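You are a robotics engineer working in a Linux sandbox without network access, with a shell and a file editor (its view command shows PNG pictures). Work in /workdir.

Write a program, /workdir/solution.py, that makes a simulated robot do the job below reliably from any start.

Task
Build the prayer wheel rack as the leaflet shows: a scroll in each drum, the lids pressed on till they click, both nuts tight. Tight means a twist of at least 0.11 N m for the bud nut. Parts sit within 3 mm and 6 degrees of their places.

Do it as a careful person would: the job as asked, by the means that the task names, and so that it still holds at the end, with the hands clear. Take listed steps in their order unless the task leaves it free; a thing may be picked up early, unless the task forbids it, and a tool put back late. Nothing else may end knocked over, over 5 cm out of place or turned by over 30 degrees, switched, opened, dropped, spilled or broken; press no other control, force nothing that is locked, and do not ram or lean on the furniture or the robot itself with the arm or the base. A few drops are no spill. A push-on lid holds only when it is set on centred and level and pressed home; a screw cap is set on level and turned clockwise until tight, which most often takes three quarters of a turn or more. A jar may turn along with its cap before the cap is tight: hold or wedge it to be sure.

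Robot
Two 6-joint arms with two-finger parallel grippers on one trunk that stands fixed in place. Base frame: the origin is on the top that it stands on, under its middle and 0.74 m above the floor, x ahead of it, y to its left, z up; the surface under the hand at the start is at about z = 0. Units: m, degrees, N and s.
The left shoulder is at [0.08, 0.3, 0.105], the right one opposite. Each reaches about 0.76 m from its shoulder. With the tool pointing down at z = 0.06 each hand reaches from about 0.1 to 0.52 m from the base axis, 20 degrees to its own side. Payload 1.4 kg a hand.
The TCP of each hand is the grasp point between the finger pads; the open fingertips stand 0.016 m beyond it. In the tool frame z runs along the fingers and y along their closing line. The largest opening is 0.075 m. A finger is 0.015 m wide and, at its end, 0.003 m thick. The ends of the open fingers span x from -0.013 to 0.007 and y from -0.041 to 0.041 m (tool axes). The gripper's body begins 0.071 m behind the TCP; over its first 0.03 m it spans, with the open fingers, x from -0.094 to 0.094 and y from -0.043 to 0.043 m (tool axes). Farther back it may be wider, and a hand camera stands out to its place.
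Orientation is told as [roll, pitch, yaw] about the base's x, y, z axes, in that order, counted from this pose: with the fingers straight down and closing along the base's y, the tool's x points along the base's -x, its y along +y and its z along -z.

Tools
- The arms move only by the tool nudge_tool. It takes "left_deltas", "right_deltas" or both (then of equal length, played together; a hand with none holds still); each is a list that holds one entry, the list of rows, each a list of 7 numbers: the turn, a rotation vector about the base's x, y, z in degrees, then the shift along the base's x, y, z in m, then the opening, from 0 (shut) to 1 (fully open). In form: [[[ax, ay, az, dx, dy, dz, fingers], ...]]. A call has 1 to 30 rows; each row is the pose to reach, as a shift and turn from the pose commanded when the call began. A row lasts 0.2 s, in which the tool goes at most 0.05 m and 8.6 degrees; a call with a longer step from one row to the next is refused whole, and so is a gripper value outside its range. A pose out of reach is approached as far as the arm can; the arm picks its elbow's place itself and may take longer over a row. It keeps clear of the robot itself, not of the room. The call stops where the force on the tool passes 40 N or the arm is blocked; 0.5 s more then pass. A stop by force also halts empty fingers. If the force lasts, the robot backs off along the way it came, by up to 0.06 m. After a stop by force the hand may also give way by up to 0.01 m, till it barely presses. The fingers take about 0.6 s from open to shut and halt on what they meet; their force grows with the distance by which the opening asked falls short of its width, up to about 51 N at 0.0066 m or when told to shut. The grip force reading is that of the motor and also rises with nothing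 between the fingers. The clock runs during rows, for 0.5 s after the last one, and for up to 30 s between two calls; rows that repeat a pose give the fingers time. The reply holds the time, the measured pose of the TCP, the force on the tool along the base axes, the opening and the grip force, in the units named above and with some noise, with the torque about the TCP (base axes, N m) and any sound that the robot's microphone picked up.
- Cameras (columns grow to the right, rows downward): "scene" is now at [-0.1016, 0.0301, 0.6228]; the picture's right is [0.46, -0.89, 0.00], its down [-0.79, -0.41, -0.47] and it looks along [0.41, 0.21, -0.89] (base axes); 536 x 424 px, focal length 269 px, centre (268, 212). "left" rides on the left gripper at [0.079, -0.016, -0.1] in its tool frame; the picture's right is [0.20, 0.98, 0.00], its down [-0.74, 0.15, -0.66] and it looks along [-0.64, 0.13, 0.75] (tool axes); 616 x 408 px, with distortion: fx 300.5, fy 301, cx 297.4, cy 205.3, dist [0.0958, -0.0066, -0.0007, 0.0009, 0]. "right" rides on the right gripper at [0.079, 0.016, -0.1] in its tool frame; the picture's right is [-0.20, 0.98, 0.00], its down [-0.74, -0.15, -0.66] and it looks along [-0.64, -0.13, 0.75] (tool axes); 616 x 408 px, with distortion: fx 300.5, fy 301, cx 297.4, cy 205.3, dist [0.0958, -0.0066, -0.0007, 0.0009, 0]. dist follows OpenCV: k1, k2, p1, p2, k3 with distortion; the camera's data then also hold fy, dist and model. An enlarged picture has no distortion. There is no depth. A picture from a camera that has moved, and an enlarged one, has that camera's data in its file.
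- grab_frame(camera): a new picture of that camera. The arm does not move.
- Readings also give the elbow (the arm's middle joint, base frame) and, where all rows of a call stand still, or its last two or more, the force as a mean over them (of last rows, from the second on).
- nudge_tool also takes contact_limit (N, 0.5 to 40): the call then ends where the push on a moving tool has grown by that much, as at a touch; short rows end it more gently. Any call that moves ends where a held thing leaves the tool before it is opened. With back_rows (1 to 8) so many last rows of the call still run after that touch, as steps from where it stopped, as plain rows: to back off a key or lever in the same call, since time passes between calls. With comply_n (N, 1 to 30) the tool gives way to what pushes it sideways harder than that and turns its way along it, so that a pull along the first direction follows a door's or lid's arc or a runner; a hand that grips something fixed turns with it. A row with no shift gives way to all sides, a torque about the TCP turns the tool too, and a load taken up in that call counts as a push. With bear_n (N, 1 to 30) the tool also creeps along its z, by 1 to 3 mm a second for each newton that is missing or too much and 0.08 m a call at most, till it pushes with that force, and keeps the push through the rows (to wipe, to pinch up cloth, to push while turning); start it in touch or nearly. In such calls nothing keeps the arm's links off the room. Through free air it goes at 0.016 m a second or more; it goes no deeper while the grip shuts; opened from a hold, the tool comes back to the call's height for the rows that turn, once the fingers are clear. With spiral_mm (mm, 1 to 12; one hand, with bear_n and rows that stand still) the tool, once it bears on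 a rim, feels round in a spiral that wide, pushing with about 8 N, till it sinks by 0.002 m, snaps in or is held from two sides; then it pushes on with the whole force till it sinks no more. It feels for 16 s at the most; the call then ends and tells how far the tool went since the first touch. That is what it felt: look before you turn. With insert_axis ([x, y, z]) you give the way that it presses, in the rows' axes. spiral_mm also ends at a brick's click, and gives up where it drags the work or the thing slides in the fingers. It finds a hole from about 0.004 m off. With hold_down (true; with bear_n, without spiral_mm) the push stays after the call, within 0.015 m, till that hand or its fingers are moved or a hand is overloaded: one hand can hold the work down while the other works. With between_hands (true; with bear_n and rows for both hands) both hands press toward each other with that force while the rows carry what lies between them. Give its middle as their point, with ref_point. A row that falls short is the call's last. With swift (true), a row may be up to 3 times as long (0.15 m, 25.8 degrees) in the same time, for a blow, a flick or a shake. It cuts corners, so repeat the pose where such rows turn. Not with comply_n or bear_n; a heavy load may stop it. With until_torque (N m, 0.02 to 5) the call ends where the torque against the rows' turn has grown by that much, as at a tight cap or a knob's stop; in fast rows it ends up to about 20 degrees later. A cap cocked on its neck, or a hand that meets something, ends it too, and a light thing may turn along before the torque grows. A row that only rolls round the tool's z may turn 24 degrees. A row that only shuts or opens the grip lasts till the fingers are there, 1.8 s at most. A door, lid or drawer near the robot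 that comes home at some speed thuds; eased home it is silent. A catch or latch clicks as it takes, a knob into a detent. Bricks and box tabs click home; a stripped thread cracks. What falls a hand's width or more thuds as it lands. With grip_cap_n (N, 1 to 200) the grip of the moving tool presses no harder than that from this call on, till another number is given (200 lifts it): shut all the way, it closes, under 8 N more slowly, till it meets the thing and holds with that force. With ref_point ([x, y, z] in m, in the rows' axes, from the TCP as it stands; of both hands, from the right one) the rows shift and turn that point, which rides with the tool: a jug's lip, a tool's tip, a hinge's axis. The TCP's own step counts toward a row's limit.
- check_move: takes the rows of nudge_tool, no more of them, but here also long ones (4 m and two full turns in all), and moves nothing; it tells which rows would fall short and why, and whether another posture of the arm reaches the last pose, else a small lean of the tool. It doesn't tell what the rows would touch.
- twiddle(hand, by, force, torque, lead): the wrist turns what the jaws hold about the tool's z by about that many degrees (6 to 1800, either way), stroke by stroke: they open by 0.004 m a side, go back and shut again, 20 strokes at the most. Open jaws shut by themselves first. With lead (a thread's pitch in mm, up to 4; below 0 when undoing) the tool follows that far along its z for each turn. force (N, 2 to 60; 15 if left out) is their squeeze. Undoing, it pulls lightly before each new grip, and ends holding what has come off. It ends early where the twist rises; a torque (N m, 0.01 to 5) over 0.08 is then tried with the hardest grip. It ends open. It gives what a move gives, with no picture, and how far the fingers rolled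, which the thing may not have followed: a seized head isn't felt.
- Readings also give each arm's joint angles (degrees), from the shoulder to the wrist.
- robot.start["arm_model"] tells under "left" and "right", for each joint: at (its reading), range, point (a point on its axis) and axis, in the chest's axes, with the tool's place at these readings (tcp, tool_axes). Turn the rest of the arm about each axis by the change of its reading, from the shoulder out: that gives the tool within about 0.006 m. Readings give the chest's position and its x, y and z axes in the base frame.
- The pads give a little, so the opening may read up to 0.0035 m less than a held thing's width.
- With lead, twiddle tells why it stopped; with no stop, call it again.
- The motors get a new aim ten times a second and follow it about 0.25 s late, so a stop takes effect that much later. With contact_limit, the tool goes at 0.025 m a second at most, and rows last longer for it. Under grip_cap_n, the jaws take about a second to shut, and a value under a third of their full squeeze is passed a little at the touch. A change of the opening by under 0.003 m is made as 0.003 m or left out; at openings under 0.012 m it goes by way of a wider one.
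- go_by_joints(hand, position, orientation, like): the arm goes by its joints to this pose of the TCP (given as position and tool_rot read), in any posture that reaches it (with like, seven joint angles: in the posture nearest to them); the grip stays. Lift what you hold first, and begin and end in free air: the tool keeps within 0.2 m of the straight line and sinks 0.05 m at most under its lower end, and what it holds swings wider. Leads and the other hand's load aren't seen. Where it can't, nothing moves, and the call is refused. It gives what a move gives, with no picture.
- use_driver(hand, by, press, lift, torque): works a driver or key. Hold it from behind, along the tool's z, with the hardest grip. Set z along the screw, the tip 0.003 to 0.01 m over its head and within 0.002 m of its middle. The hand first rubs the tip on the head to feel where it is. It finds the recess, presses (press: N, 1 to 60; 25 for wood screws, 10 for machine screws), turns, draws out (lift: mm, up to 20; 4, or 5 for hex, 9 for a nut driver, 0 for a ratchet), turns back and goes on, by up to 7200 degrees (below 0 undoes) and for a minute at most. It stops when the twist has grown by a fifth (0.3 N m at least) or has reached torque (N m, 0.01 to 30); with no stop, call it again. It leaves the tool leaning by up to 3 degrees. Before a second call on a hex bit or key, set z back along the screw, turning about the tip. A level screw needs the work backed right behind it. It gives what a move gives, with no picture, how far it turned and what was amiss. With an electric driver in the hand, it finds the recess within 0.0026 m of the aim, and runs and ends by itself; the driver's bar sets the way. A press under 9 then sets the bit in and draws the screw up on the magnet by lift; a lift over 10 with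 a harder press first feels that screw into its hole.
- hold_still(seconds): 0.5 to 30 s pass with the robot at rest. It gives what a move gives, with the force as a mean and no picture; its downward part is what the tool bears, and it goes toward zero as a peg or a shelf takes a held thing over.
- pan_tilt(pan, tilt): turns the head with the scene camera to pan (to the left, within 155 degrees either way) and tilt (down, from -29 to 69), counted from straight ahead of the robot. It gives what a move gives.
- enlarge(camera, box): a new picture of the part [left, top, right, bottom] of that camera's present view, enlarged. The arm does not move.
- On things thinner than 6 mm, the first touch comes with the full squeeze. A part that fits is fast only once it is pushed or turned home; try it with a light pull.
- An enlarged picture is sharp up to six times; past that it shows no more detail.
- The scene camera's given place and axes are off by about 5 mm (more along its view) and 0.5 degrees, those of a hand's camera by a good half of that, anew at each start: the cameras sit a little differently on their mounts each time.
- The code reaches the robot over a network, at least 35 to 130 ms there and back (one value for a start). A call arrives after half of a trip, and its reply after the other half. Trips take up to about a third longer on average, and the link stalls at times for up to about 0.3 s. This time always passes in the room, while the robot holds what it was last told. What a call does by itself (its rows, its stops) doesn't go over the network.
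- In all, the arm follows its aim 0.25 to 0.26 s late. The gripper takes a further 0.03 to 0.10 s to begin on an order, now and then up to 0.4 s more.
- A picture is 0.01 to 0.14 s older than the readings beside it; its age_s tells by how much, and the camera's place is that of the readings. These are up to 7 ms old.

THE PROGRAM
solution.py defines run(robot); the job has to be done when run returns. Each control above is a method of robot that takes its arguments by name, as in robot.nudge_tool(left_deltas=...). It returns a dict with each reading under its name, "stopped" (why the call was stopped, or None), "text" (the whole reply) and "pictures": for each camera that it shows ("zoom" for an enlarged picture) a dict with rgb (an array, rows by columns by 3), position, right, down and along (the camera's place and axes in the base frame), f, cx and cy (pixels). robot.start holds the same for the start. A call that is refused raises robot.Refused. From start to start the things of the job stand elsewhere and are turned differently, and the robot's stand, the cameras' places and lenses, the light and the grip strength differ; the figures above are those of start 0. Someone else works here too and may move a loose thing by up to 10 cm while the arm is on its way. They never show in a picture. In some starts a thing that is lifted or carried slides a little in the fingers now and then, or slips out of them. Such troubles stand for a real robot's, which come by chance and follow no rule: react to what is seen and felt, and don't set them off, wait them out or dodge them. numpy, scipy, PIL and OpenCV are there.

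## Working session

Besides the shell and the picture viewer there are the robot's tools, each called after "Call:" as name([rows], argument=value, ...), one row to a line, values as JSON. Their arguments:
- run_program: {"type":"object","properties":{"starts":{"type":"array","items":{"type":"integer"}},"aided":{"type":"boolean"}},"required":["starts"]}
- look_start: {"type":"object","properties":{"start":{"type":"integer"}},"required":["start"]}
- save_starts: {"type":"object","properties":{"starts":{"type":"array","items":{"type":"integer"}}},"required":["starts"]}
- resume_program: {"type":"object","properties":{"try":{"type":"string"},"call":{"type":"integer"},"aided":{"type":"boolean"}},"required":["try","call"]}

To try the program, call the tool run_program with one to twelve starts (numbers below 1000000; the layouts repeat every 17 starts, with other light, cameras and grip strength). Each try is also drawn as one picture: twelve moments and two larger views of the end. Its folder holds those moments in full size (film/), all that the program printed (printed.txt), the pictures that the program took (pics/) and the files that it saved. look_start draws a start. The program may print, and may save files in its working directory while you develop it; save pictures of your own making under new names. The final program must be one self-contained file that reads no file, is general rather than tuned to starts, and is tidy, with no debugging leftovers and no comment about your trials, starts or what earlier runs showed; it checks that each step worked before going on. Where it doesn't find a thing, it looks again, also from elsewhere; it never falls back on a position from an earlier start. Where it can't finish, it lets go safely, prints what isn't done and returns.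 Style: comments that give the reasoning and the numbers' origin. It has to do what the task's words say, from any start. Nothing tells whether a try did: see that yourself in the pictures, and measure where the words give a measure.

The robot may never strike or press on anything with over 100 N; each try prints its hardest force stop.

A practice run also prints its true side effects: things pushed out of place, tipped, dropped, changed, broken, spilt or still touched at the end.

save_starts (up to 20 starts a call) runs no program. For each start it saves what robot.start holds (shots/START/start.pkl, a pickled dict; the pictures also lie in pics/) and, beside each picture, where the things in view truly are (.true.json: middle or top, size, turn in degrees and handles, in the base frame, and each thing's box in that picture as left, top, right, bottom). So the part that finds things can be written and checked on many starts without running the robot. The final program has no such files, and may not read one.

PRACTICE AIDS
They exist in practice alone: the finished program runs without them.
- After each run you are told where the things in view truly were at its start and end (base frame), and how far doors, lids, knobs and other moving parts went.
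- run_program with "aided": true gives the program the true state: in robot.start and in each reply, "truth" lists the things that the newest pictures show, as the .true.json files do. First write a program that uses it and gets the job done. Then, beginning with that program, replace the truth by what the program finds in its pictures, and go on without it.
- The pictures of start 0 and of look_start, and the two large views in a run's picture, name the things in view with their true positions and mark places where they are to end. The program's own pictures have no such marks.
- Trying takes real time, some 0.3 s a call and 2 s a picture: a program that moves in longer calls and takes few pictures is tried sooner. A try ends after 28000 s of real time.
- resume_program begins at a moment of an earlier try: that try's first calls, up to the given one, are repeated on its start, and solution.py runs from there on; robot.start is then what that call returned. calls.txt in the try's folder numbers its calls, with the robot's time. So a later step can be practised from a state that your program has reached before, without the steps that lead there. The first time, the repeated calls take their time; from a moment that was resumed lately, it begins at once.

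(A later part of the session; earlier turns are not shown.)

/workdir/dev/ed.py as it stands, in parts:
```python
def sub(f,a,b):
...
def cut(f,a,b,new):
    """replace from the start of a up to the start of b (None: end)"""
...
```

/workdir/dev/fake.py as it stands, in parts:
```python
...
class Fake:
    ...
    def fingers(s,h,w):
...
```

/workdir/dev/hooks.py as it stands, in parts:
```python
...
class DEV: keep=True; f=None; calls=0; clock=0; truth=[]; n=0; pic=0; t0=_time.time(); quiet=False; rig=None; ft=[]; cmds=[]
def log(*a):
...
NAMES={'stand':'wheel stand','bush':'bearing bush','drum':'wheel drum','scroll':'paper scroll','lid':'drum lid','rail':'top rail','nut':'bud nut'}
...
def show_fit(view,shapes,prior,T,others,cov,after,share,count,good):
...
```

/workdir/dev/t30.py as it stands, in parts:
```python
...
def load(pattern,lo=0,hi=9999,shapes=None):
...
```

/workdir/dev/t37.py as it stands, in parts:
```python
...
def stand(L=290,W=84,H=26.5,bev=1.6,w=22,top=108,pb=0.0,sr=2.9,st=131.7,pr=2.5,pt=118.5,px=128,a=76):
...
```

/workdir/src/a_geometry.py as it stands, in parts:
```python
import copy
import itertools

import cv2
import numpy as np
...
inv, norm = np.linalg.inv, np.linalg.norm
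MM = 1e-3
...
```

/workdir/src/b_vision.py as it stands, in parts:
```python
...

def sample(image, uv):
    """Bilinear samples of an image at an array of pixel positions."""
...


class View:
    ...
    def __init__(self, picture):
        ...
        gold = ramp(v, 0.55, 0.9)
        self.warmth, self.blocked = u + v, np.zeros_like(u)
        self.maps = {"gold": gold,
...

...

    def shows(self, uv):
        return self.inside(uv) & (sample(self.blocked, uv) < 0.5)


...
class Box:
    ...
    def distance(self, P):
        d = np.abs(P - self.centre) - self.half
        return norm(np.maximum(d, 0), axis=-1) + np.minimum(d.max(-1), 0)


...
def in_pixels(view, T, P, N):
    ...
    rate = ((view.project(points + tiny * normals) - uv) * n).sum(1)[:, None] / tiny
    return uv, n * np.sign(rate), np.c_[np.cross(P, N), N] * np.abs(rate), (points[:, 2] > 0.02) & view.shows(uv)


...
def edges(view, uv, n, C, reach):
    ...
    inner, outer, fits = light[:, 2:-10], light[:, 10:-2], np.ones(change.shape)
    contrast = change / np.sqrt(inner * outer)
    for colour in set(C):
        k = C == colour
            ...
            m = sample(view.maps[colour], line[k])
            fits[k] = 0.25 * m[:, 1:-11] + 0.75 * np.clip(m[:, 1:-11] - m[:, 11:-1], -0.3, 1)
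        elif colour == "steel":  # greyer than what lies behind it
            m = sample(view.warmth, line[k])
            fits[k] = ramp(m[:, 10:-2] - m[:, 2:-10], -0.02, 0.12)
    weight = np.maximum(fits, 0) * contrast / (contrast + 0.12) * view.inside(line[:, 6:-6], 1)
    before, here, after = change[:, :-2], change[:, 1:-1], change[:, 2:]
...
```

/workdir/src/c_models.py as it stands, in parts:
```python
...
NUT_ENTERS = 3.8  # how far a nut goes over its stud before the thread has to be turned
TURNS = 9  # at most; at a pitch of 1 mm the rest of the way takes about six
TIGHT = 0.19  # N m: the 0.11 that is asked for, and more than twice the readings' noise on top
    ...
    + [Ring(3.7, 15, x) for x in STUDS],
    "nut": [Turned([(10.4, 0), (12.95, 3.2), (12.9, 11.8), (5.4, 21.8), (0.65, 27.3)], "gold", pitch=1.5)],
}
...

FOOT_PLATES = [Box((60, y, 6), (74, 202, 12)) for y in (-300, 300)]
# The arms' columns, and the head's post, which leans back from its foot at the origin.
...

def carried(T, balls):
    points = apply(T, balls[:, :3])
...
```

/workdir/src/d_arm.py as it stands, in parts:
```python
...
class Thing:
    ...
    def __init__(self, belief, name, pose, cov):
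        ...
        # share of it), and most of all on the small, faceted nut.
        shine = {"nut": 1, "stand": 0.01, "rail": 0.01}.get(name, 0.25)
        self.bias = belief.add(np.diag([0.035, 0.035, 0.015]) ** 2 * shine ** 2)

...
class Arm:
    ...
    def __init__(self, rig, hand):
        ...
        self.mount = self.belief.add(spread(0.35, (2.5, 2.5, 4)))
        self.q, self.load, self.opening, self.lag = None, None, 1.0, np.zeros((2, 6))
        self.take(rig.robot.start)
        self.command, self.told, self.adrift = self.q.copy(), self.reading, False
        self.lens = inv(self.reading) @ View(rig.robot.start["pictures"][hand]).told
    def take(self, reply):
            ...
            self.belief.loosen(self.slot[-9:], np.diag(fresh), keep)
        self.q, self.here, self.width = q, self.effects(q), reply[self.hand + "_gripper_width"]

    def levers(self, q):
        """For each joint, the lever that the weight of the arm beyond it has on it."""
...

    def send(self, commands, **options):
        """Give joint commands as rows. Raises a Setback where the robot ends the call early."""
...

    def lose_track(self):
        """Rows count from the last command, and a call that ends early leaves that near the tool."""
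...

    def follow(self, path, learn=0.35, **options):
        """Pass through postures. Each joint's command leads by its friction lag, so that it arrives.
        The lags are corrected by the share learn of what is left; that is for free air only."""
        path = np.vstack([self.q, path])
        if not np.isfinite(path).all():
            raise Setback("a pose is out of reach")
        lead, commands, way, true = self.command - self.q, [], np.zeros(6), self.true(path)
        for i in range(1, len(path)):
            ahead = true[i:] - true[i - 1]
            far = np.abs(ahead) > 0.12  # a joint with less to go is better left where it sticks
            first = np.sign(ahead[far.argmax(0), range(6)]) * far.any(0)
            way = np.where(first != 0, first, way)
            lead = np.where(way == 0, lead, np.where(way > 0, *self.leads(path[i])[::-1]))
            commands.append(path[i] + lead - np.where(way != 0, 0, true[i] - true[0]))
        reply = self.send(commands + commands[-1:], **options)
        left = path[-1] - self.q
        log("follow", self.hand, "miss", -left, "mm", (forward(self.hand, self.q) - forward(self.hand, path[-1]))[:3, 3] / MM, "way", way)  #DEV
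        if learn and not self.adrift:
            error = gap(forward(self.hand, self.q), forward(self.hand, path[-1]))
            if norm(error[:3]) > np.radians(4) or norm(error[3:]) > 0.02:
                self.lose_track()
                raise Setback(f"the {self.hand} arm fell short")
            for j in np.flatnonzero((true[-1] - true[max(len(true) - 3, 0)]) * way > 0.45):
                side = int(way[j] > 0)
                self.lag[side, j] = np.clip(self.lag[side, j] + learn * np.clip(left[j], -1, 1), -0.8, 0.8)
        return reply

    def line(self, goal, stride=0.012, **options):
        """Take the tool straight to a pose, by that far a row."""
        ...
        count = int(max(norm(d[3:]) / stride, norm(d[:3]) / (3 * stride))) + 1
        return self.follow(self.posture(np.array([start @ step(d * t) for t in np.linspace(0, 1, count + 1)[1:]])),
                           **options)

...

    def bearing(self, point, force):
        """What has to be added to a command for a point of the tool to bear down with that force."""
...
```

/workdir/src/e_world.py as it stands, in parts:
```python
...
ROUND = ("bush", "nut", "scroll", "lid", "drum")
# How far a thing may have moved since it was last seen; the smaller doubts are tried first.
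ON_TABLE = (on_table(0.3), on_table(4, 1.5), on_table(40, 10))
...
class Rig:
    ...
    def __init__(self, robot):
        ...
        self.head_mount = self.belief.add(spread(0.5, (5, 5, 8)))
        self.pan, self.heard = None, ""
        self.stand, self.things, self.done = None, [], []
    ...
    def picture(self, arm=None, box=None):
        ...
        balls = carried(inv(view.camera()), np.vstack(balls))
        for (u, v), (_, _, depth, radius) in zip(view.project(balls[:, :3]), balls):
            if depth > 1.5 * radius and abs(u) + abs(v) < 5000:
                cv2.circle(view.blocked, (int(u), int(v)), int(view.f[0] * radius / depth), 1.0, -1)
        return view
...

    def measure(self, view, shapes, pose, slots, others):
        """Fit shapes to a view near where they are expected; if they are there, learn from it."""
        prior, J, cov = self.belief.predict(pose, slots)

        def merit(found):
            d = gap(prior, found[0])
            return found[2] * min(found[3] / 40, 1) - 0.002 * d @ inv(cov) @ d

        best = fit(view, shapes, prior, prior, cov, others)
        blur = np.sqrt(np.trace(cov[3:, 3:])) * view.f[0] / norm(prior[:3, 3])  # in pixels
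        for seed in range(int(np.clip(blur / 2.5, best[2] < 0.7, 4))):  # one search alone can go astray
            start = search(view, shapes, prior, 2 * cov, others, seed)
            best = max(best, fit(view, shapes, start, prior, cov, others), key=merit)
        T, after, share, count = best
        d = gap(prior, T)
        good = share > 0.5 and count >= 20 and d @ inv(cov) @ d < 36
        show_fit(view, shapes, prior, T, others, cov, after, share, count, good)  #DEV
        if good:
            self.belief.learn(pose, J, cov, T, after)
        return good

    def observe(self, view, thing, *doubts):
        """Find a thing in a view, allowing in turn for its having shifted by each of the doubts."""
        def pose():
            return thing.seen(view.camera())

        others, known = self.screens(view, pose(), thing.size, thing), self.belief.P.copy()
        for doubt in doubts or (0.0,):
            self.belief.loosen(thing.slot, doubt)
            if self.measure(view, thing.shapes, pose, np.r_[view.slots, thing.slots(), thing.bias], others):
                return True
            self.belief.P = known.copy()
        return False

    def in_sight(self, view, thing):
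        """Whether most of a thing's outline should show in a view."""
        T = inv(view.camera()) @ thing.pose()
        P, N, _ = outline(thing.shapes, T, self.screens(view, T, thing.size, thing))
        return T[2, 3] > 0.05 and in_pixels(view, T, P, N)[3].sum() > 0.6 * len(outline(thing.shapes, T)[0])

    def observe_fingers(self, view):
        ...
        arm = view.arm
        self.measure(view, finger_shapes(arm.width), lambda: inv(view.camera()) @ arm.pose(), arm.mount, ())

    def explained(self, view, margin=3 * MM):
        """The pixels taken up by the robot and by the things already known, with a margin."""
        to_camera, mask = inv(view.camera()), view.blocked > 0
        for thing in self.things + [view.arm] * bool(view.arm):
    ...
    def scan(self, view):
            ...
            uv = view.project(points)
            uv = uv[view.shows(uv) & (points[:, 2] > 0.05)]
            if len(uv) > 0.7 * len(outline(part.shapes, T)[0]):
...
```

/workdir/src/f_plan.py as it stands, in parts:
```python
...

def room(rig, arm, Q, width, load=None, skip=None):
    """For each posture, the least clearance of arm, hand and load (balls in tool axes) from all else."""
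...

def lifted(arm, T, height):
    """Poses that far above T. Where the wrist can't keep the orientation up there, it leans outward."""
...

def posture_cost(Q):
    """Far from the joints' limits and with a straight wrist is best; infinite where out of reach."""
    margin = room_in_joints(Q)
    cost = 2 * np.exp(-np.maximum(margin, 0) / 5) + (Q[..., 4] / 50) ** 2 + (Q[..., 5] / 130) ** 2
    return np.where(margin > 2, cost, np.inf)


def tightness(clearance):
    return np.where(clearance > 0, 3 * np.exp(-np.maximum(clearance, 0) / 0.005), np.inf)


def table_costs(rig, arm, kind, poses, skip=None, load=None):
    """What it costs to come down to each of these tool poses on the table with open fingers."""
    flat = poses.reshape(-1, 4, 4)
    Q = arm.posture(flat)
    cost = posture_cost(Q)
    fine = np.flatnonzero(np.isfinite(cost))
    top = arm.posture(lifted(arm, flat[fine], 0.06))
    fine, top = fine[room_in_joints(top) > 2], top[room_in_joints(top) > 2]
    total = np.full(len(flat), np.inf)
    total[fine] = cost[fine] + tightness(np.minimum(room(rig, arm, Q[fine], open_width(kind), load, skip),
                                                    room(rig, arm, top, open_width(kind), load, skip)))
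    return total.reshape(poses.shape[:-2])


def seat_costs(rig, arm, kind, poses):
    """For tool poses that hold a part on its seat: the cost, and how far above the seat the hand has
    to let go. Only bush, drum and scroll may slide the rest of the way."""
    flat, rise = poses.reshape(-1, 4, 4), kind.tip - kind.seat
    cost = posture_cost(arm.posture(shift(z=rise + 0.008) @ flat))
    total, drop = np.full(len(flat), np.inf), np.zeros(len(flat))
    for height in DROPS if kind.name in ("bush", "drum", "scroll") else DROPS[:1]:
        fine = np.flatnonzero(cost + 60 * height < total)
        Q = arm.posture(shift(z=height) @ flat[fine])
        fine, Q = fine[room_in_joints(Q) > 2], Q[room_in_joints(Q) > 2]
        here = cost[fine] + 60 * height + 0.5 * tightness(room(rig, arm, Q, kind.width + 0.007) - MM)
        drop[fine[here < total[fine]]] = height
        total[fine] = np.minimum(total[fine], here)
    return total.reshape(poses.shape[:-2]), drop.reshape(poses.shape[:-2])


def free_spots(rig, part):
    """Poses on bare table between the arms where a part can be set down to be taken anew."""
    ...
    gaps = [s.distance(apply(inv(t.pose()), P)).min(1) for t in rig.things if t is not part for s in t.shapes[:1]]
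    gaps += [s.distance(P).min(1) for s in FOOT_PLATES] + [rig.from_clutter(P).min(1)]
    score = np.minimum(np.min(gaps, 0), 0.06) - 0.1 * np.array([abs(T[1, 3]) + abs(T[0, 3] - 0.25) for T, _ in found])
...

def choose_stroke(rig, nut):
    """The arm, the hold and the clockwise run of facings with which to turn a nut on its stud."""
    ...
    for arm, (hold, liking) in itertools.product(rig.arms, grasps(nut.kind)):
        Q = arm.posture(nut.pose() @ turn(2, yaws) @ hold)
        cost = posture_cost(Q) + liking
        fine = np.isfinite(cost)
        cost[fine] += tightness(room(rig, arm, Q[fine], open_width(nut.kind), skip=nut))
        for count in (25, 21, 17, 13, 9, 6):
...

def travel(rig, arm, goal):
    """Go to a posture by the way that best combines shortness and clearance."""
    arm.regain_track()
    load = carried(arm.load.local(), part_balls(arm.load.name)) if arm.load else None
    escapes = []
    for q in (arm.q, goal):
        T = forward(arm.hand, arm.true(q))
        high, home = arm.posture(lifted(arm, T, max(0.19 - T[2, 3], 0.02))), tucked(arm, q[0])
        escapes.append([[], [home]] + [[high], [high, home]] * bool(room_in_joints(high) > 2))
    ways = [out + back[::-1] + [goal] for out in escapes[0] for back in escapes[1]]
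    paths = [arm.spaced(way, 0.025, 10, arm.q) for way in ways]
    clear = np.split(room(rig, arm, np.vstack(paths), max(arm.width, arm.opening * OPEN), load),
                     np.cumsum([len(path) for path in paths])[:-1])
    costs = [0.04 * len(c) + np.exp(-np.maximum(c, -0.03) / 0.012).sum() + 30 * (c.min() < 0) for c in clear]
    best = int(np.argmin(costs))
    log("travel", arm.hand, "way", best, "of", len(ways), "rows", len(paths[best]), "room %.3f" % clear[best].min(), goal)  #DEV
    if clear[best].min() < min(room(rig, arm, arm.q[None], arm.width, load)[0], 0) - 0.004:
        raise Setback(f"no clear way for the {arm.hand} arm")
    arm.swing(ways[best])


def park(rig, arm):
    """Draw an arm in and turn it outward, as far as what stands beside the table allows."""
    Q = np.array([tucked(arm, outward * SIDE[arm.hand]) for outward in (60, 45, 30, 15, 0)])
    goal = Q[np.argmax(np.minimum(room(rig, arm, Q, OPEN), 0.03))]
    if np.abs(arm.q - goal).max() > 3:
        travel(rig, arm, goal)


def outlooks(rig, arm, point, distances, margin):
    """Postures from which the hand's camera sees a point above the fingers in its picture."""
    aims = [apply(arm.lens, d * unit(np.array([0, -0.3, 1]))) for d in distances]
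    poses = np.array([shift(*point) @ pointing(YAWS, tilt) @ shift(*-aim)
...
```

```bash
cd /workdir; grep -B4 -A1 "SEATED scroll.* 46.5" runs/022_*/log.txt | sed 's/  */ /g; s/runs.022_//' | cut -c1-170; cat runs/022_*/log.txt | awk '$3=="fit" && $5!="scene" && $4=="bush" && $6=="BAD" {printf "%s/%s/%s ", $8,$10,$12}'; cat > /tmp/e.py <<'EOF'
import glob,re,json
exec(open('/workdir/dev/lib.py').read())
back={v:k for k,v in NAMES.items()}; L={}
for s in range(17):
    T={}
    for f in glob.glob(f'/workdir/shots/{s}/pics/*.true.json'):
        for t in json.load(open(f))['things']:
            if t['name'] in back: T[(t['name'],tuple(t['centre']))]=t
    T=[[back[t['name']],*t['centre'][:2],t['yaw']] for t in T.values()]
    for f in glob.glob(f'/workdir/runs/022_start{102+s}/log.txt')+glob.glob(f'/workdir/runs/016_start{s}/log.txt'):
        for l in open(f):
            m=re.match(r'\s*\d+\s+[\d.]+ thing (\w+) \[(.*?)\] (\S+)',l)
            if m:
                p=list(map(float,m[2].split()))
                if not any(t[0]==m[1] and np.hypot(t[1]-p[0],t[2]-p[1])<0.03 for t in T): T.append([m[1],p[0],p[1],float(m[3])])
    L[s]=T; print(s,len(T),end='; ')
json.dump(L,open('/workdir/dev/layouts.json','w'))
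EOF
python /tmp/e.py
```

```text
start105/log.txt- 430 400.4 fit stand left OK share 0.53 n 147 maha 15.7 d [-0.64 0.1 1.06 0.44 -2.28 -0.68] sd [0.2928 0.1962 0.2998] f 300 swell -0.15
start105/log.txt- 430 400.4 fit scroll left BAD share 0.51 n 19 maha 3.5 d [ 0.04 0.06 0.02 -0.07 -0.59 -1.34] sd [0.6458 0.3519 0.3355] f 300 swell -0.06
start105/log.txt- 430 400.4 fit scroll left OK share 0.67 n 26 maha 2.5 d [ 1.01 2.05 0. -0.27 -0.78 8.34] sd [1.17 0.38 0.4 ] f 300 swell 0.04
start105/log.txt- 431 400.4 fit scroll left OK share 0.60 n 28 maha 2.0 d [-0.91 1.4 -0.03 -0.32 -0.33 0.03] sd [1.12 0.2 0.28] f 941 swell -0.02
start105/log.txt: 431 400.4 SEATED scroll 76 True [75.9 1.18 46.51]
start105/log.txt- 431 400.4 ERR scroll view -4.2 lat -1.6 up 6.6 dist 151 | z 7.8 true [ 297. -160. 57.] stand [0.297, -0.235, 0.066] -90.0
0.00/0/0.5 0.00/0/0.1 0.00/0/0.0 0.00/0/0.5 0.00/0/0.1 0.00/0/0.0 0.00/0/0.0 0.00/0/0.0 0.00/0/0.0 0.00/0/0.0 0.00/0/0.0 0.00/0/0.0 0.89/8/0.0 0.89/8/0.0 0.89/8/0.0 0.88/8/0.0 0.88/8/0.0 0.89/8/0.0 0.00/0/0.0 0.00/0/0.0 0.00/0/0.0 0.00/0/0.0 0.00/0/0.0 0.00/0/0.0 0.89/10/0.0 0.90/10/0.0 0.90/10/0.0 0.54/16/22.5 0.57/15/16.3 0.49/14/0.8 0.82/81/40.1 0.33/81/4.2 0.29/81/4.0 0.29/81/2.7 0.28/81/0.7 0.47/58/2.2 0.48/51/1.0 0.42/51/0.8 0.42/51/0.6 0.38/36/2.7 0.32/83/2.2 0.08/83/0.2 0.08/83/0.1 0.42/53/1.5 0.45/53/0.1 0.30/81/2.1 0.04/81/0.0 0.05/81/0.0 0.11/83/0.3 0.36/81/4.4 0 15; 1 16; 2 16; 3 16; 4 16; 5 15; 6 16; 7 14; 8 16; 9 16; 10 16; 11 16; 12 16; 13 16; 14 15; 15 16; 16 16; 
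```

```bash
cd /workdir; cat > dev/slides.py <<'EOF'
import glob,re,sys,numpy as np
for f in sorted(glob.glob(f'/workdir/runs/{sys.argv[1]}*/log.txt')):
    held=None; out=[]
    for l in open(f):
        w=l.split()
        if len(w)<4: continue
        if w[2]=='grip': held=w[3]
        if w[2] in('lowered','SEATED') or (w[2]=='CHECKPOINT' and w[3] in('lowered','bush','drum','scroll','lid','rail','nut') ): held=held if w[2]=='CHECKPOINT' and w[3]!='lowered' and 0 else None
        if held and w[2]=='fit' and w[3]==held and w[5]=='OK':
            d=np.array(re.search(r' d \[(.*?)\]',l)[1].split(),float)
            if np.linalg.norm(d[3:])>2.5 or np.linalg.norm(d[:3])>3.5: out.append(f'{w[0]} {held} {d}')
    print(f.split('/')[-2],*out,sep='\n   ') if out else None
EOF
python dev/slides.py 022
```

```text
022_start105
   353 scroll [ 0.27 -0.24  0.    0.92  0.1   2.92]
   448 lid [ 0.3   0.94  0.    0.35  0.03 -3.76]
   762 nut [-0.58 -0.76  0.   -1.3   0.93  5.57]
   830 nut [ 1.1  -0.36  0.   -0.61  0.15  2.78]
   896 nut [-0.03 -0.56  0.   -0.92  0.71  4.05]
022_start108
   167 bush [-0.31 15.41  0.02  2.77  0.87 -3.91]
   368 scroll [-0.22 -0.67 -0.    1.22 -0.02  3.64]
022_start111
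   169 bush [ -0.05 -14.58   0.03   1.41  -0.06   0.82]
022_start112
   363 scroll [-0.32  0.06  0.01  1.16 -0.15  2.53]
   539 nut [-1.08 -7.95  0.36  2.73 -0.56 -0.34]
022_start115
   516 scroll [ 0.51  0.37 -0.01  1.82  0.27  2.63]
   573 scroll [-0.12  0.35  0.    0.8  -0.18  2.55]
   636 lid [-0.01  0.86 -0.   -0.26 -0.14 -2.66]
```

```bash
cd /workdir; ./fl 022_start108 160 178 "fit bush|ERR|threaded" | grep -v follow | cut -c1-130; ./fl 022_start111 165 170 "fit bush|ERR|threaded" | grep -v follow| cut -c1-130; python mont.py /tmp/m.png 3 0.42 runs/022_start108/fits/{0165,0168,0171}.jpg runs/022_start111/fits/{0167,0169}.jpg runs/022_start112/fits/{0531,0537,0540,0550}.jpg 2>&1 | tail -n 1; ls runs/022_start108/fits | grep jpg | awk -F. '$1>160 && $1<175' | tr '\n' ' ';  ls runs/022_start112/fits | grep jpg | awk -F. '$1>529 && $1<552' | tr '\n' ' '
```

```text
 161 156.3 fit bush left OK share 0.63 n 56 maha 0.1 d [-0.17 0.39 0. -0.13 -0.07 0.26] sd [1.09 0.21 0.35] f 300 swell 0.08
 162 156.3 fit bush left OK share 0.53 n 57 maha 0.5 d [0.01 -0.09 -0. -0.35 0.07 0.06] sd [0.8034 0.1486 0.247 ] f 959 swell 0.06
 162 156.3 held bush [-0.13 0.19 0. 0.52 0.01 -0.89]
 162 156.3 put_on bush 76 facing 25 drop 0.008 cost 0.75
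 162 156.3 travel left way 1 of 16 rows 11 room 0.016 [14.22 -36.48 127.43 47.74 8.28 11.59]
 164 160.3 fit bush left OK share 0.62 n 57 maha 0.1 d [-0.12 0.01 0. 0.03 -0.05 0.01] sd [0.764 0.1644 0.2408] f 300 swell -0.02
 165 160.3 fit bush left OK share 0.55 n 58 maha 3.8 d [0.04 0.27 -0. 0.02 0.08 -0.31] sd [0.6288 0.1314 0.1957] f 959 swell 0.01
 167 162.5 fit bush left BAD share 0.47 n 58 maha 2.2 d [0.02 0.04 -0. -0.05 -0.01 -0.29] sd [0.6301 0.166 0.2125] f 300 swell 0.0
 167 162.5 fit bush left OK share 0.65 n 52 maha 8.7 d [-0.31 15.41 0.02 2.77 0.87 -3.91] sd [2.5 0.35 0.16] f 300 swell -0.24
 168 162.5 fit bush left BAD share 0.48 n 51 maha 1.0 d [-0.5 0.62 0.04 -0.35 -0.17 -0.11] sd [0.6243 0.1379 0.0506] f 988 swell -
 168 162.5 align stand 0 off 11.10 [7.87 -13.1 0.22 -3.89 -0.51 2.12]
 170 165.0 fit bush left OK share 0.61 n 51 maha 0.3 d [-0.3 0.22 0.05 0.17 0.05 -0.01] sd [0.8435 0.1967 0.0846] f 300 swell -0.2
 171 165.0 fit bush left BAD share 0.42 n 51 maha 0.8 d [-0.15 0.3 0.03 -0.14 0.03 -0.12] sd [0.7695 0.1863 0.0538] f 988 swell -0
 171 165.0 align stand 1 off 0.87 [0.33 -0.24 0.32 0.47 -0.32 1.61]
 171 165.0 ERR bush view 5.0 lat 0.6 up -2.8 dist 145 | z -3.0 true [284. 372. 129.]
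 173 167.2 fit bush left OK share 0.62 n 51 maha 0.1 d [-0.1 0.02 0.01 0.14 0.01 -0.03] sd [0.8016 0.1849 0.0871] f 300 swell -0.1
 174 167.2 fit bush left BAD share 0.42 n 51 maha 0.6 d [-0.1 0.19 0.02 0.05 0.06 -0.09] sd [0.7791 0.178 0.0568] f 988 swell -0.0
 174 167.2 threaded bush 0 0 [-0.14 -0.74 0.13 2.04 0.08 -4.41]
 174 167.2 ERR bush view 5.7 lat 0.9 up -1.6 dist 145 | z -1.8 true [286. 372. 120.]
 177 171.4 fit bush left OK share 0.65 n 36 maha 0.7 d [-0.33 -0.06 0.03 0.1 -0.23 -0.34] sd [0.6545 0.1481 0.1878] f 300 swell -0
 178 171.4 fit bush left BAD share 0.38 n 36 maha 2.7 d [0.08 0.18 0.02 0.22 0.07 -0.36] sd [0.6029 0.1285 0.1128] f 926 swell -0.
 178 171.4 ERR bush view -0.8 lat 0.5 up -0.8 dist 141 | z -0.7 true [289. 375. 31.]
 166 166.8 fit bush right OK share 0.84 n 53 maha 0.1 d [0.06 0.05 0. 0.06 -0.02 0.01] sd [0.6591 0.1579 0.3298] f 300 swell -0.09
 167 166.8 fit bush right OK share 0.87 n 53 maha 0.3 d [0.03 -0.01 0. -0.22 0.02 0.05] sd [0.5413 0.1089 0.2673] f 949 swell 0.10
 169 169.0 fit bush right BAD share 0.42 n 53 maha 1.5 d [-0. -0.34 -0. 0.09 -0.09 -0.25] sd [0.5495 0.1635 0.29 ] f 300 swell -0.
 169 169.0 fit bush right OK share 0.86 n 51 maha 6.0 d [-0.05 -14.58 0.03 1.41 -0.06 0.82] sd [1.42 0.26 1.18] f 300 swell 0.02
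 170 169.0 fit bush right OK share 0.90 n 52 maha 0.9 d [-0.68 -0.86 -0.01 -0.12 -0.01 0.16] sd [0.4085 0.1124 0.3574] f 949 swell
 170 169.0 align stand 0 off 10.66 [-14.62 3.95 -0.15 -2.45 -1.16 4.9 ]
 170 169.0 SETBACK a pose is out of reach
0161.jpg 0162.jpg 0164.jpg 0165.jpg 0167.jpg 0168.jpg 0170.jpg 0171.jpg 0173.jpg 0174.jpg 0530.jpg 0531.jpg 0533.jpg 0534.jpg 0536.jpg 0537.jpg 0539.jpg 0540.jpg 0543.jpg 0544.jpg 0546.jpg 0547.jpg 0549.jpg 0550.jpg 
```

```bash
cd /workdir; cat > crop.py <<'EOF'
"""crop.py cols scale l,t,r,b files... -> /tmp/m.png (box in the 1.5x fit picture)"""
import sys,cv2,numpy as np
cols,k=int(sys.argv[1]),float(sys.argv[2]); l,t,r,b=map(int,sys.argv[3].split(',')); ims=[]
for f in sys.argv[4:]:
    im=cv2.resize(cv2.imread(f)[t:b,l:r],None,fx=k,fy=k,interpolation=cv2.INTER_AREA); cv2.putText(im,f.split('start')[-1].replace('/fits','')[:-4],(3,14),0,0.5,(255,255,0),1); ims.append(im)
while len(ims)%cols: ims.append(0*ims[0])
cv2.imwrite('/tmp/m.png',np.vstack([np.hstack(ims[i:i+cols]) for i in range(0,len(ims),cols)]))
EOF
python crop.py 3 0.7 240,80,700,540 runs/022_start108/fits/{0165,0168}.jpg runs/022_start111/fits/{0167,0170}.jpg runs/022_start112/fits/{0537,0540}.jpg
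```

```text
(no output)
```

View /tmp/m.png

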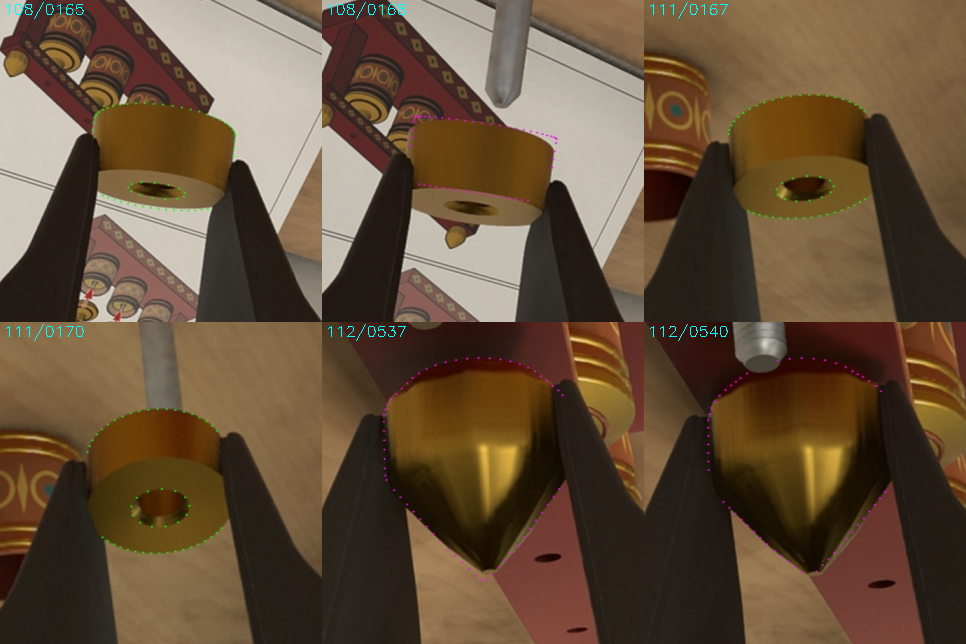

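```bash
cd /workdir; cat > /tmp/e.py <<'EOF'
import sys; sys.path.insert(0,'/workdir/dev')
from ed import *
sub('a_geometry.py','import itertools\n','import itertools\nimport re\n')
# ---- vision
sub('b_vision.py','self.warmth, self.blocked = u + v, np.zeros_like(u)','''self.warmth, self.robot = u + v, np.full_like(u, FAR)  # how near the robot's body is''')
sub('b_vision.py','''    def shows(self, uv):
        return self.inside(uv) & (sample(self.blocked, uv) < 0.5)''','''    def shows(self, uv, depth):
        return self.inside(uv) & (sample(self.robot, uv) > depth) & (depth > 0.02)''')
sub('b_vision.py','(points[:, 2] > 0.02) & view.shows(uv)','view.shows(uv, points[:, 2])')
sub('b_vision.py','''def sample(image, uv):''','''FAR = 3.0


def sample(image, uv):''')
sub('b_vision.py','''        d = np.abs(P - self.centre) - self.half
        return norm(np.maximum(d, 0), axis=-1) + np.minimum(d.max(-1), 0)''','''        d = np.abs(P - self.centre) - self.half + self.bevel
        return norm(np.maximum(d, 0), axis=-1) + np.minimum(d.max(-1), 0) - self.bevel''')
sub('b_vision.py','''            fits[k] = 0.25 * m[:, 1:-11] + 0.75 * np.clip(m[:, 1:-11] - m[:, 11:-1], -0.3, 1)
        elif colour == "steel":  # greyer than what lies behind it
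            m = sample(view.warmth, line[k])
            fits[k] = ramp(m[:, 10:-2] - m[:, 2:-10], -0.02, 0.12)''','''            fits[k] = 0.25 * m[:, 1:-11] + 0.75 * np.clip(m[:, 1:-11] - m[:, 11:-1], -0.3, 1)
        if colour == "gold":  # where brass mirrors something pale, it is still the warmer side
            fits[k] = np.maximum(fits[k], 0.5 * ramp(warmer[k], 0.15, 0.45))
        if colour == "steel":  # greyer than what lies behind it
            fits[k] = ramp(warmer[k], 0.02, -0.12)''')
sub('b_vision.py','''    contrast = change / np.sqrt(inner * outer)
''','''    contrast, warmth = change / np.sqrt(inner * outer), sample(view.warmth, line)
    warmer = warmth[:, 2:-10] - warmth[:, 10:-2]
''')
# ---- models
sub('c_models.py','''    "nut": [Turned([(10.4, 0), (12.95, 3.2), (12.9, 11.8), (5.4, 21.8), (0.65, 27.3)], "gold", pitch=1.5)],''',
'''    "nut": [Turned([(10.4, 0), (12.95, 3.2), (12.9, 11.8), (5.4, 21.8), (0.65, 27.3)], "gold", pitch=1.5)],''')
cut('c_models.py','FOOT_PLATES = ','def carried','''# The robot's own body, as large as it is taken to be by check_move, to whose answers these numbers
# were fitted: the arms' feet and columns, and the head's post, which leans back from the origin.
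FEET = [Box((60, y, 0), (62, 203, 114), bevel=15) for y in (-300, 300)]
FIXED_BALLS = np.vstack([(60, y, z, r) for y in (-300, 300) for z, r in ((45, 34), (99, 56))]
                        + [chain((16, 0, 50), (-150, 0, 440), 22, 17), chain((-16, 0, 0), (-16, 0, 27), 58, 2)]) * MM


def link_balls(hand, q):
    """Balls for the upper arm (the first six), forearm and wrist; q may be an array of postures."""
    shoulder, elbow, pitch, yaw, tool = links(hand, q)
    pieces = [(shoulder, chain((-8, 0, 40), (-8, 0, 264), 41, 6)), (elbow, chain((-55, 0, 14), (-40, 0, 75), 48, 2)),
              (elbow, chain((-32, 0, 120), (0, 0, 252), 45, 4)), (yaw, chain((0, 0, 0), (0, 0, 0), 45, 1))]
    return np.concatenate([carried(T, balls * MM) for T, balls in pieces], -2)


''')
# ---- arm
sub('d_arm.py','''        shine = {"nut": 1, "stand": 0.01, "rail": 0.01}.get(name, 0.25)
        self.bias = belief.add(np.diag([0.035, 0.035, 0.015]) ** 2 * shine ** 2)''','''        shine = {"nut": 1, "stand": 0.005, "rail": 0.005}.get(name, 0.17)
        self.bias = belief.add(np.diag([0.05, 0.05, 0.022]) ** 2 * shine ** 2)''')
sub('d_arm.py','''        self.q, self.load, self.opening, self.lag = None, None, 1.0, np.zeros((2, 6))
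''','''        self.q, self.load, self.opening, self.lag = None, None, 1.0, np.zeros((2, 6))
        self.aim, self.shunned = None, []  # the pose it is working at, and those at which that failed
''')
cut('d_arm.py','    def send(self, commands','    def lose_track','''    def reachable(self, commands):
        """How many of these commands the robot would carry out before it has to keep clear of itself."""
        reply = self.rig.call("check_move", **{self.hand + "_deltas": self.rows(commands)})
        short = re.search(r"fall short: row (\\d+)", reply["text"])
        if short: log("SHORT", self.hand, len(commands), commands[int(short[1]) - 1], reply["text"][:200])  #DEV
        return int(short[1]) - 1 if short else len(commands)

    def nudge(self, commands, **options):
        reply = self.rig.call("nudge_tool", **{self.hand + "_deltas": self.rows(commands)}, **options)
        self.command, self.told = commands[-1], forward(self.hand, commands[-1])
        if reply["stopped"]:
            self.lose_track()
            raise Setback(f"the {self.hand} arm stopped: {reply['stopped']}")

    def send(self, commands, **options):
        """Give joint commands as rows, as far as the robot can follow them; tells if it could. A row
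        that fell short would leave it unknown from which pose the next ones count."""
        commands = self.spaced(np.clip(commands, LIMITS[0] + 0.3, LIMITS[1] - 0.3))
        for part in np.array_split(commands, (len(commands) + 29) // 30):
            count = self.reachable(part)
            if count:
                self.nudge(part[:count], **options)
            if count < len(part):
                return False
        return True

''')
cut('d_arm.py','    def follow(self, path','    def line(','''    def follow(self, path, learn=0.35, **options):
        """Pass through postures. Each joint's command leads by its friction lag, so that it arrives.
        In free air the lags are corrected by the share learn of what is left, and a path that can't
        be followed is a Setback. With learn = 0 the arm may meet something, and goes as far as it can."""
        within = np.logical_and.accumulate(room_in_joints(np.array(path)) > 0)
        if learn and not within.all():
            raise Setback("a pose is out of reach")
        path = np.vstack([self.q, np.array(path)[within]])
        lead, commands, way, true = self.command - self.q, [self.command], np.zeros(6), self.true(path)
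        for i in range(1, len(path)):
            ahead = true[i:] - true[i - 1]
            far = np.abs(ahead) > 0.12  # a joint with less to go is better left where it sticks
            first = np.sign(ahead[far.argmax(0), range(6)]) * far.any(0)
            way = np.where(first != 0, first, way)
            lead = np.where(way == 0, lead, np.where(way > 0, *self.leads(path[i])[::-1]))
            commands.append(path[i] + lead - np.where(way != 0, 0, true[i] - true[0]))
        whole = self.send(commands[1:] + commands[-1:], **options)
        left = path[-1] - self.q
        log("follow", self.hand, "miss", -left, "mm", (forward(self.hand, self.q) - forward(self.hand, path[-1]))[:3, 3] / MM, "way", way, "" if whole and within.all() else "CUT")  #DEV
        if learn:
            error = gap(forward(self.hand, self.q), forward(self.hand, path[-1]))
            if not whole or norm(error[:3]) > np.radians(4) or norm(error[3:]) > 0.02:
                raise Setback(f"the {self.hand} arm fell short")
            for j in np.flatnonzero((true[-1] - true[max(len(true) - 3, 0)]) * way > 0.45):
                side = int(way[j] > 0)
                self.lag[side, j] = np.clip(self.lag[side, j] + learn * np.clip(left[j], -1, 1), -0.8, 0.8)

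''')
sub('d_arm.py','''        return self.follow(self.posture(np.array([start @ step(d * t) for t in np.linspace(0, 1, count + 1)[1:]])),
                           **options)''','''        self.follow(self.posture(np.array([start @ step(d * t) for t in np.linspace(0, 1, count + 1)[1:]])), learn)''')
sub('d_arm.py','def line(self, goal, stride=0.012, **options):','def line(self, goal, stride=0.012, learn=0.35):')
cut('d_arm.py','    def bearing(',None,'''    def bearing(self, q, point, force):
        """What has to be added to a command for a point of the tool to bear down with that force."""
        lever = forward(self.hand, self.true(q))[..., :3, :3] @ point
        wrench = -force * np.concatenate([np.cross(lever, UP), UP + 0 * lever], -1)
        return np.degrees((wrench[..., None] * jacobian(self.hand, self.true(q))).sum(-2) / STIFFNESS)

    def set_fingers(self, width, force=None):
        """Open to a width, or with a width of 0 grip with that force."""
        self.opening = min(width / OPEN, 1.0)
        self.nudge(self.command[None], **({"grip_cap_n": force} if force else {}))
''')
sub('d_arm.py','''        self.q, self.here, self.width = q, self.effects(q), reply[self.hand + "_gripper_width"]
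''','''        self.q, self.here, self.width = q, self.effects(q), reply[self.hand + "_gripper_width"]
        self.force, self.torque = np.array(reply[self.hand + "_ft_force"]), np.array(reply[self.hand + "_torque"])
''')
# ---- world
sub('e_world.py','''        for (u, v), (_, _, depth, radius) in zip(view.project(balls[:, :3]), balls):
            if depth > 1.5 * radius and abs(u) + abs(v) < 5000:
                cv2.circle(view.blocked, (int(u), int(v)), int(view.f[0] * radius / depth), 1.0, -1)''','''        balls = balls[np.argsort(-balls[:, 2])]
        for (u, v), (_, _, depth, radius) in zip(view.project(balls[:, :3]), balls):
            if depth > 1.5 * radius and abs(u) + abs(v) < 5000:
                cv2.circle(view.robot, (int(u), int(v)), int(view.f[0] * radius / depth), depth, -1)''')
cut('e_world.py','    def measure(','    def in_sight','''    def measure(self, view, shapes, pose, slots, others):
        """Fit shapes to a view near where they are expected. Returns the share of their outline
        that was found (0 for a fit that can't be right), and what there is to learn from it."""
        prior, J, cov = self.belief.predict(pose, slots)

        def merit(found):
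            d = gap(prior, found[0])
            return found[2] * min(found[3] / 40, 1) - 0.002 * d @ inv(cov) @ d

        best = fit(view, shapes, prior, prior, cov, others)
        blur = np.sqrt(np.trace(cov[3:, 3:])) * view.f[0] / norm(prior[:3, 3])  # in pixels
        for seed in range(int(np.clip(blur / 2.5, best[2] < 0.7, 4))):  # one search alone can go astray
            start = search(view, shapes, prior, 2 * cov, others, seed)
            best = max(best, fit(view, shapes, start, prior, cov, others), key=merit)
        T, after, share, count = best
        d = gap(prior, T)
        share *= min(count / 22, 1) * (d @ inv(cov) @ d < 36)
        show_fit(view, shapes, prior, T, others, cov, after, share, count, share > FOUND)  #DEV
        return share, (pose, J, cov, T, after)

    def observe(self, view, thing, *doubts):
        """Find a thing in a view, allowing in turn for its having shifted by each of the doubts.
        A wider search finds false matches more easily, so it has to do clearly better."""
        def pose():
            return thing.seen(view.camera())

        others, known = self.screens(view, pose(), thing.size, thing), self.belief.P
        best = FOUND, known, None
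        for level, doubt in enumerate(doubts or (0.0,)):
            if best[0] < 0.62:
                self.belief.P = known.copy()
                self.belief.loosen(thing.slot, doubt)
                share, lesson = self.measure(view, thing.shapes, pose, np.r_[view.slots, thing.slots(), thing.bias], others)
                if share > best[0] + (0.2 if best[2] else 0.12 * bool(level)):
                    best = share, self.belief.P, lesson
        self.belief.P = best[1]
        if best[2]:
            self.belief.learn(*best[2])
        return bool(best[2])

''')
sub('e_world.py','''        self.measure(view, finger_shapes(arm.width), lambda: inv(view.camera()) @ arm.pose(), arm.mount, ())
''','''        share, lesson = self.measure(view, finger_shapes(arm.width), lambda: inv(view.camera()) @ arm.pose(), arm.mount, ())
        if share > 0.6:
            self.belief.learn(*lesson)
''')
sub('e_world.py','view.blocked > 0','view.robot < FAR')
sub('e_world.py','uv[view.shows(uv) & (points[:, 2] > 0.05)]','uv[view.shows(uv, points[:, 2])]')
sub('e_world.py','''# How far a thing may have moved''','''FOUND = 0.42  # the share of its outline by which a thing counts as seen; 0.6 to 0.9 is usual
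# How far a thing may have moved''')
# ---- plan
cut('f_plan.py','def room(','def lifted(','''def from_body(hand, Q, balls):
    """For each posture, the clearance of forearm and hand (balls in tool axes) from the robot itself."""
    limbs, balls = link_balls(hand, Q), carried(forward(hand, Q), balls)
    both = np.concatenate([balls, limbs[:, 6:]], 1)
    feet = np.min([foot.distance(both[..., :3]) for foot in FEET], 0) - both[..., 3]
    return np.min([feet.min(1), apart(both, FIXED_BALLS), apart(balls, limbs[:, :5])], 0)


def allowed(hand, Q, width):
    """The clearance from itself as the robot judges it: by its readings, and with 11 mm more round
    the fingers and the gripper's body."""
    balls = hand_balls(hand, width)[::-2]
    balls[:, 3] += 0.011 * (balls[:, 2] > -0.1)
    return from_body(hand, Q, balls)


def from_things(rig, balls, arm, skip):
    """For each set of balls, its clearance from the table and from what stands on it."""
    P, r = balls[..., :3], balls[..., 3]
    d = np.minimum(rig.from_clutter(P), P[..., 2] + 0.012 * (r < 3.5 * MM)) - r  # tips may skim the table
    for thing in rig.things:
        if thing is not skip and thing.carrier is not arm:
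            pose = thing.pose()
            near = (norm(P - pose[:3, 3], axis=-1) - r < thing.size + 0.05) & (P[..., 2] - r < pose[2, 3] + 0.18)
            local = apply(inv(pose), P[near])
            d[near] = np.minimum(d[near], np.min([s.distance(local) for s in thing.shapes], 0) - r[near])
    return d.min(-1)


def room(rig, arm, Q, width, load=None, skip=None):
    """For each posture, the least clearance of arm, hand and load (balls in tool axes) from all else."""
    if not 0 < len(Q) <= 200:  # in batches, to keep the arrays small
        return np.concatenate([[]] + [room(rig, arm, Q[i:i + 200], width, load, skip) for i in range(0, len(Q), 200)])
    true, balls = arm.true(Q), hand_balls(arm.hand, width)
    balls = balls if load is None else np.vstack([balls, load])
    tool = forward(arm.hand, true)
    both = np.concatenate([carried(tool, balls), link_balls(arm.hand, true)[:, 6:]], 1)
    least = np.min([from_things(rig, both, arm, skip), allowed(arm.hand, Q, width),
                    from_body(arm.hand, true, balls[::-2]) + 4 * MM], 0)
    other = next(a for a in rig.arms if a is not arm).balls()
    other = np.vstack([other[:13], other[13::10] + [0, 0, 0, 0.02]])
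    other = other[norm(other[:, None, :3] - tool[:, :3, 3], axis=-1).min(1) < 0.35]
    return np.minimum(least, apart(both, other)) if len(other) else least


''')
cut('f_plan.py','def posture_cost(','def free_spots(','''def posture_cost(Q):
    """Far from the joints' limits, with a straight wrist and with reach to spare is best, so that
    a part that sits a little off can still be lined up. Infinite where out of reach."""
    margin, spare = room_in_joints(Q), (UPPER_ARM + FOREARM) * np.radians(Q[..., 2] - ELBOW_BEND) ** 2 / 8
    cost = 2.5 * np.exp(-np.maximum(margin, 0) / 7) + 3 * np.exp(-spare / 0.012)
    return np.where(margin > 2, cost + (Q[..., 4] / 50) ** 2 + (Q[..., 5] / 130) ** 2, np.inf)


def pose_cost(arm, poses):
    """The postures for these poses, and their cost. What is like a pose that has failed costs more."""
    Q = arm.posture(poses)
    cost = posture_cost(Q)
    for T in arm.shunned:
        turned = 3 - (poses[:, :3, :3] * T[:3, :3]).sum((1, 2))  # about the angle squared
        cost += 2.5 * np.exp(-turned / 0.2 - (norm(poses[:, :2, 3] - T[:2, 3], axis=1) / 0.06) ** 2)
    return Q, cost


def tightness(clearance):
    return np.where(clearance > 0, 3 * np.exp(-np.maximum(clearance, 0) / 0.005), np.inf)


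def blindness(rig, arm, Q, points, skip):
    """A cost for each posture in which something stands between the camera and its point."""
    eyes = (forward(arm.hand, arm.true(Q)) @ arm.lens)[:, :3, 3]
    sight = points[:, None] + (eyes - points)[:, None] * np.linspace(0.15, 0.9, 12)[:, None]
    return 2.5 * ramp(from_things(rig, np.pad(sight, ((0, 0), (0, 0), (0, 1))), arm, skip), 0.008, -0.003)


def table_costs(rig, arm, kind, poses, skip=None):
    """What it costs to come down to each of these tool poses on the table with open fingers."""
    flat = poses.reshape(-1, 4, 4)
    Q, cost = pose_cost(arm, flat)
    fine = np.flatnonzero(np.isfinite(cost))
    top = arm.posture(lifted(arm, flat[fine], 0.06))
    fine, top = fine[room_in_joints(top) > 2], top[room_in_joints(top) > 2]
    total, both = np.full(len(flat), np.inf), (Q[fine], top)
    clear = np.minimum(*(room(rig, arm, q, open_width(kind), skip=skip) for q in both))
    blind = np.maximum(*(blindness(rig, arm, q, apply(flat[fine], kind.pad[None])[:, 0], skip) for q in both))
    total[fine] = cost[fine] + tightness(clear) + blind
    return total.reshape(poses.shape[:-2])


def seat_costs(rig, arm, kind, poses, skip=None):
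    """For tool poses that hold a part on its seat: the cost, and how far above the seat the hand has
    to let go. Only bush, drum and scroll may slide the rest of the way."""
    flat, rise = poses.reshape(-1, 4, 4), kind.tip - kind.seat
    cost = pose_cost(arm, shift(z=rise + 0.008) @ flat)[1]
    total, drop = np.full(len(flat), np.inf), np.zeros(len(flat))
    for height in DROPS if kind.name in ("bush", "drum", "scroll") else DROPS[:1]:
        fine = np.flatnonzero(cost + 60 * height < total)
        Q = arm.posture(shift(z=height) @ flat[fine])
        fine, Q = fine[room_in_joints(Q) > 2], Q[room_in_joints(Q) > 2]
        here = cost[fine] + 60 * height + 0.5 * tightness(room(rig, arm, Q, kind.width + 0.007, skip=skip) - MM)
        if kind.name == "lid" and len(Q):  # the commands that press it home have to be allowed too
            Q = Q + arm.bearing(Q, kind.pad, PRESSES[-1])
            here += 3 * ramp(np.minimum(allowed(arm.hand, Q, kind.width) / MM, 3 * room_in_joints(Q)), 12, -12)
        drop[fine[here < total[fine]]] = height
        total[fine] = np.minimum(total[fine], here)
    return total.reshape(poses.shape[:-2]), drop.reshape(poses.shape[:-2])


''')
sub('f_plan.py','for s in FOOT_PLATES]','for s in FEET]')
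sub('c_models.py','TURNS = 9 ','PRESSES = (8, 14, 20, 26, 31, 36)  # N; a lid takes 5 to 25, and the joints\' friction some more\nTURNS = 9 ')
sub('f_plan.py','''        Q = arm.posture(nut.pose() @ turn(2, yaws) @ hold)
        cost = posture_cost(Q) + liking
        fine = np.isfinite(cost)
        cost[fine] += tightness(''','''        Q, cost = pose_cost(arm, nut.pose() @ turn(2, yaws) @ hold)
        fine = np.isfinite(cost)
        cost[fine] += liking + tightness(''')
sub('f_plan.py','''def choose_stroke(''','''def choose_hold(rig, part):
    """The arm, the hold and the facing with which to grip a part where it sits on the stand."""
    holds, liking = map(np.array, zip(*grasps(part.kind)))
    poses = part.pose() @ headings(part.kind) @ holds[:, None]
    costs = np.array([seat_costs(rig, arm, part.kind, poses, part)[0] + liking[:, None] for arm in rig.arms])
    if not np.isfinite(costs.min()):
        raise Setback(f"no arm can get at the {part.name}")
    a, g, h = np.unravel_index(costs.argmin(), costs.shape)
    return rig.arms[a], holds[g], headings(part.kind)[h]


def choose_stroke(''')
cut('f_plan.py','def travel(','def park(','''def travel(rig, arm, goal):
    """Go to a posture by the way that best combines shortness and clearance. The ways tried first
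    lead up and in from both ends; if none of them is clear, their corners are varied at random."""
    if room_in_joints(goal) < 0:
        raise Setback("a pose is out of reach")
    arm.regain_track()
    load = carried(arm.load.local(), part_balls(arm.load.name)) if arm.load else None
    width, escapes, rated = max(arm.width, arm.opening * OPEN), [], []
    for q in (arm.q, goal):
        T = forward(arm.hand, arm.true(q))
        high, home = arm.posture(lifted(arm, T, max(0.19 - T[2, 3], 0.02))), tucked(arm, q[0])
        escapes.append([[], [home]] + [[high], [high, home]] * bool(room_in_joints(high) > 2))
    ways = [out + back[::-1] + [goal] for out in escapes[0] for back in escapes[1]]
    ends = room(rig, arm, np.array([arm.q, goal]), width, load)
    for _ in range(5):
        for way in ways:
            path = arm.spaced(way, 0.025, 10, arm.q)
            clear = room(rig, arm, path, width, load)
            cost = 0.04 * len(path) + np.exp(-np.maximum(clear, -0.03) / 0.012).sum() + 30 * (clear.min() < 0)
            rated.append((cost, clear.min(), way, path))
        rated.sort(key=lambda entry: entry[0])
        for cost, least, way, path in [entry for entry in rated if entry[1] > min(*ends, 0.006) - 0.003][:3]:
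            probe = path[np.linspace(0, len(path) - 1, min(len(path), 30)).astype(int)]
            log("travel", arm.hand, "try", _, "rows", len(path), "room %.3f" % least, ends, goal)  #DEV
            if least > min(ends[0], 0) - 0.004 and arm.reachable(probe) == len(probe):
                return arm.swing(way)
        ways = [[np.clip(q + rig.chance.normal(size=6) * 15, LIMITS[0] + 8, LIMITS[1] - 8)
                 for q in way[:-1] or [(arm.q + goal) / 2]] + [goal] for _, _, way, _ in rated[:4] * 5]
    raise Setback(f"no clear way for the {arm.hand} arm")


''')
sub('e_world.py','self.pan, self.heard = None, ""','self.pan, self.heard, self.chance = None, "", np.random.default_rng(0)')
EOF
python /tmp/e.py; grep -n "FOOT_PL\|blocked\|shows(" src/*.py dev/hooks.py dev/lib.py
```

```text
src/b_vision.py:65:    def shows(self, uv, depth):
src/b_vision.py:239:    return uv, n * np.sign(rate), np.c_[np.cross(P, N), N] * np.abs(rate), view.shows(uv, points[:, 2])
src/e_world.py:237:            uv = uv[view.shows(uv, points[:, 2])]
```

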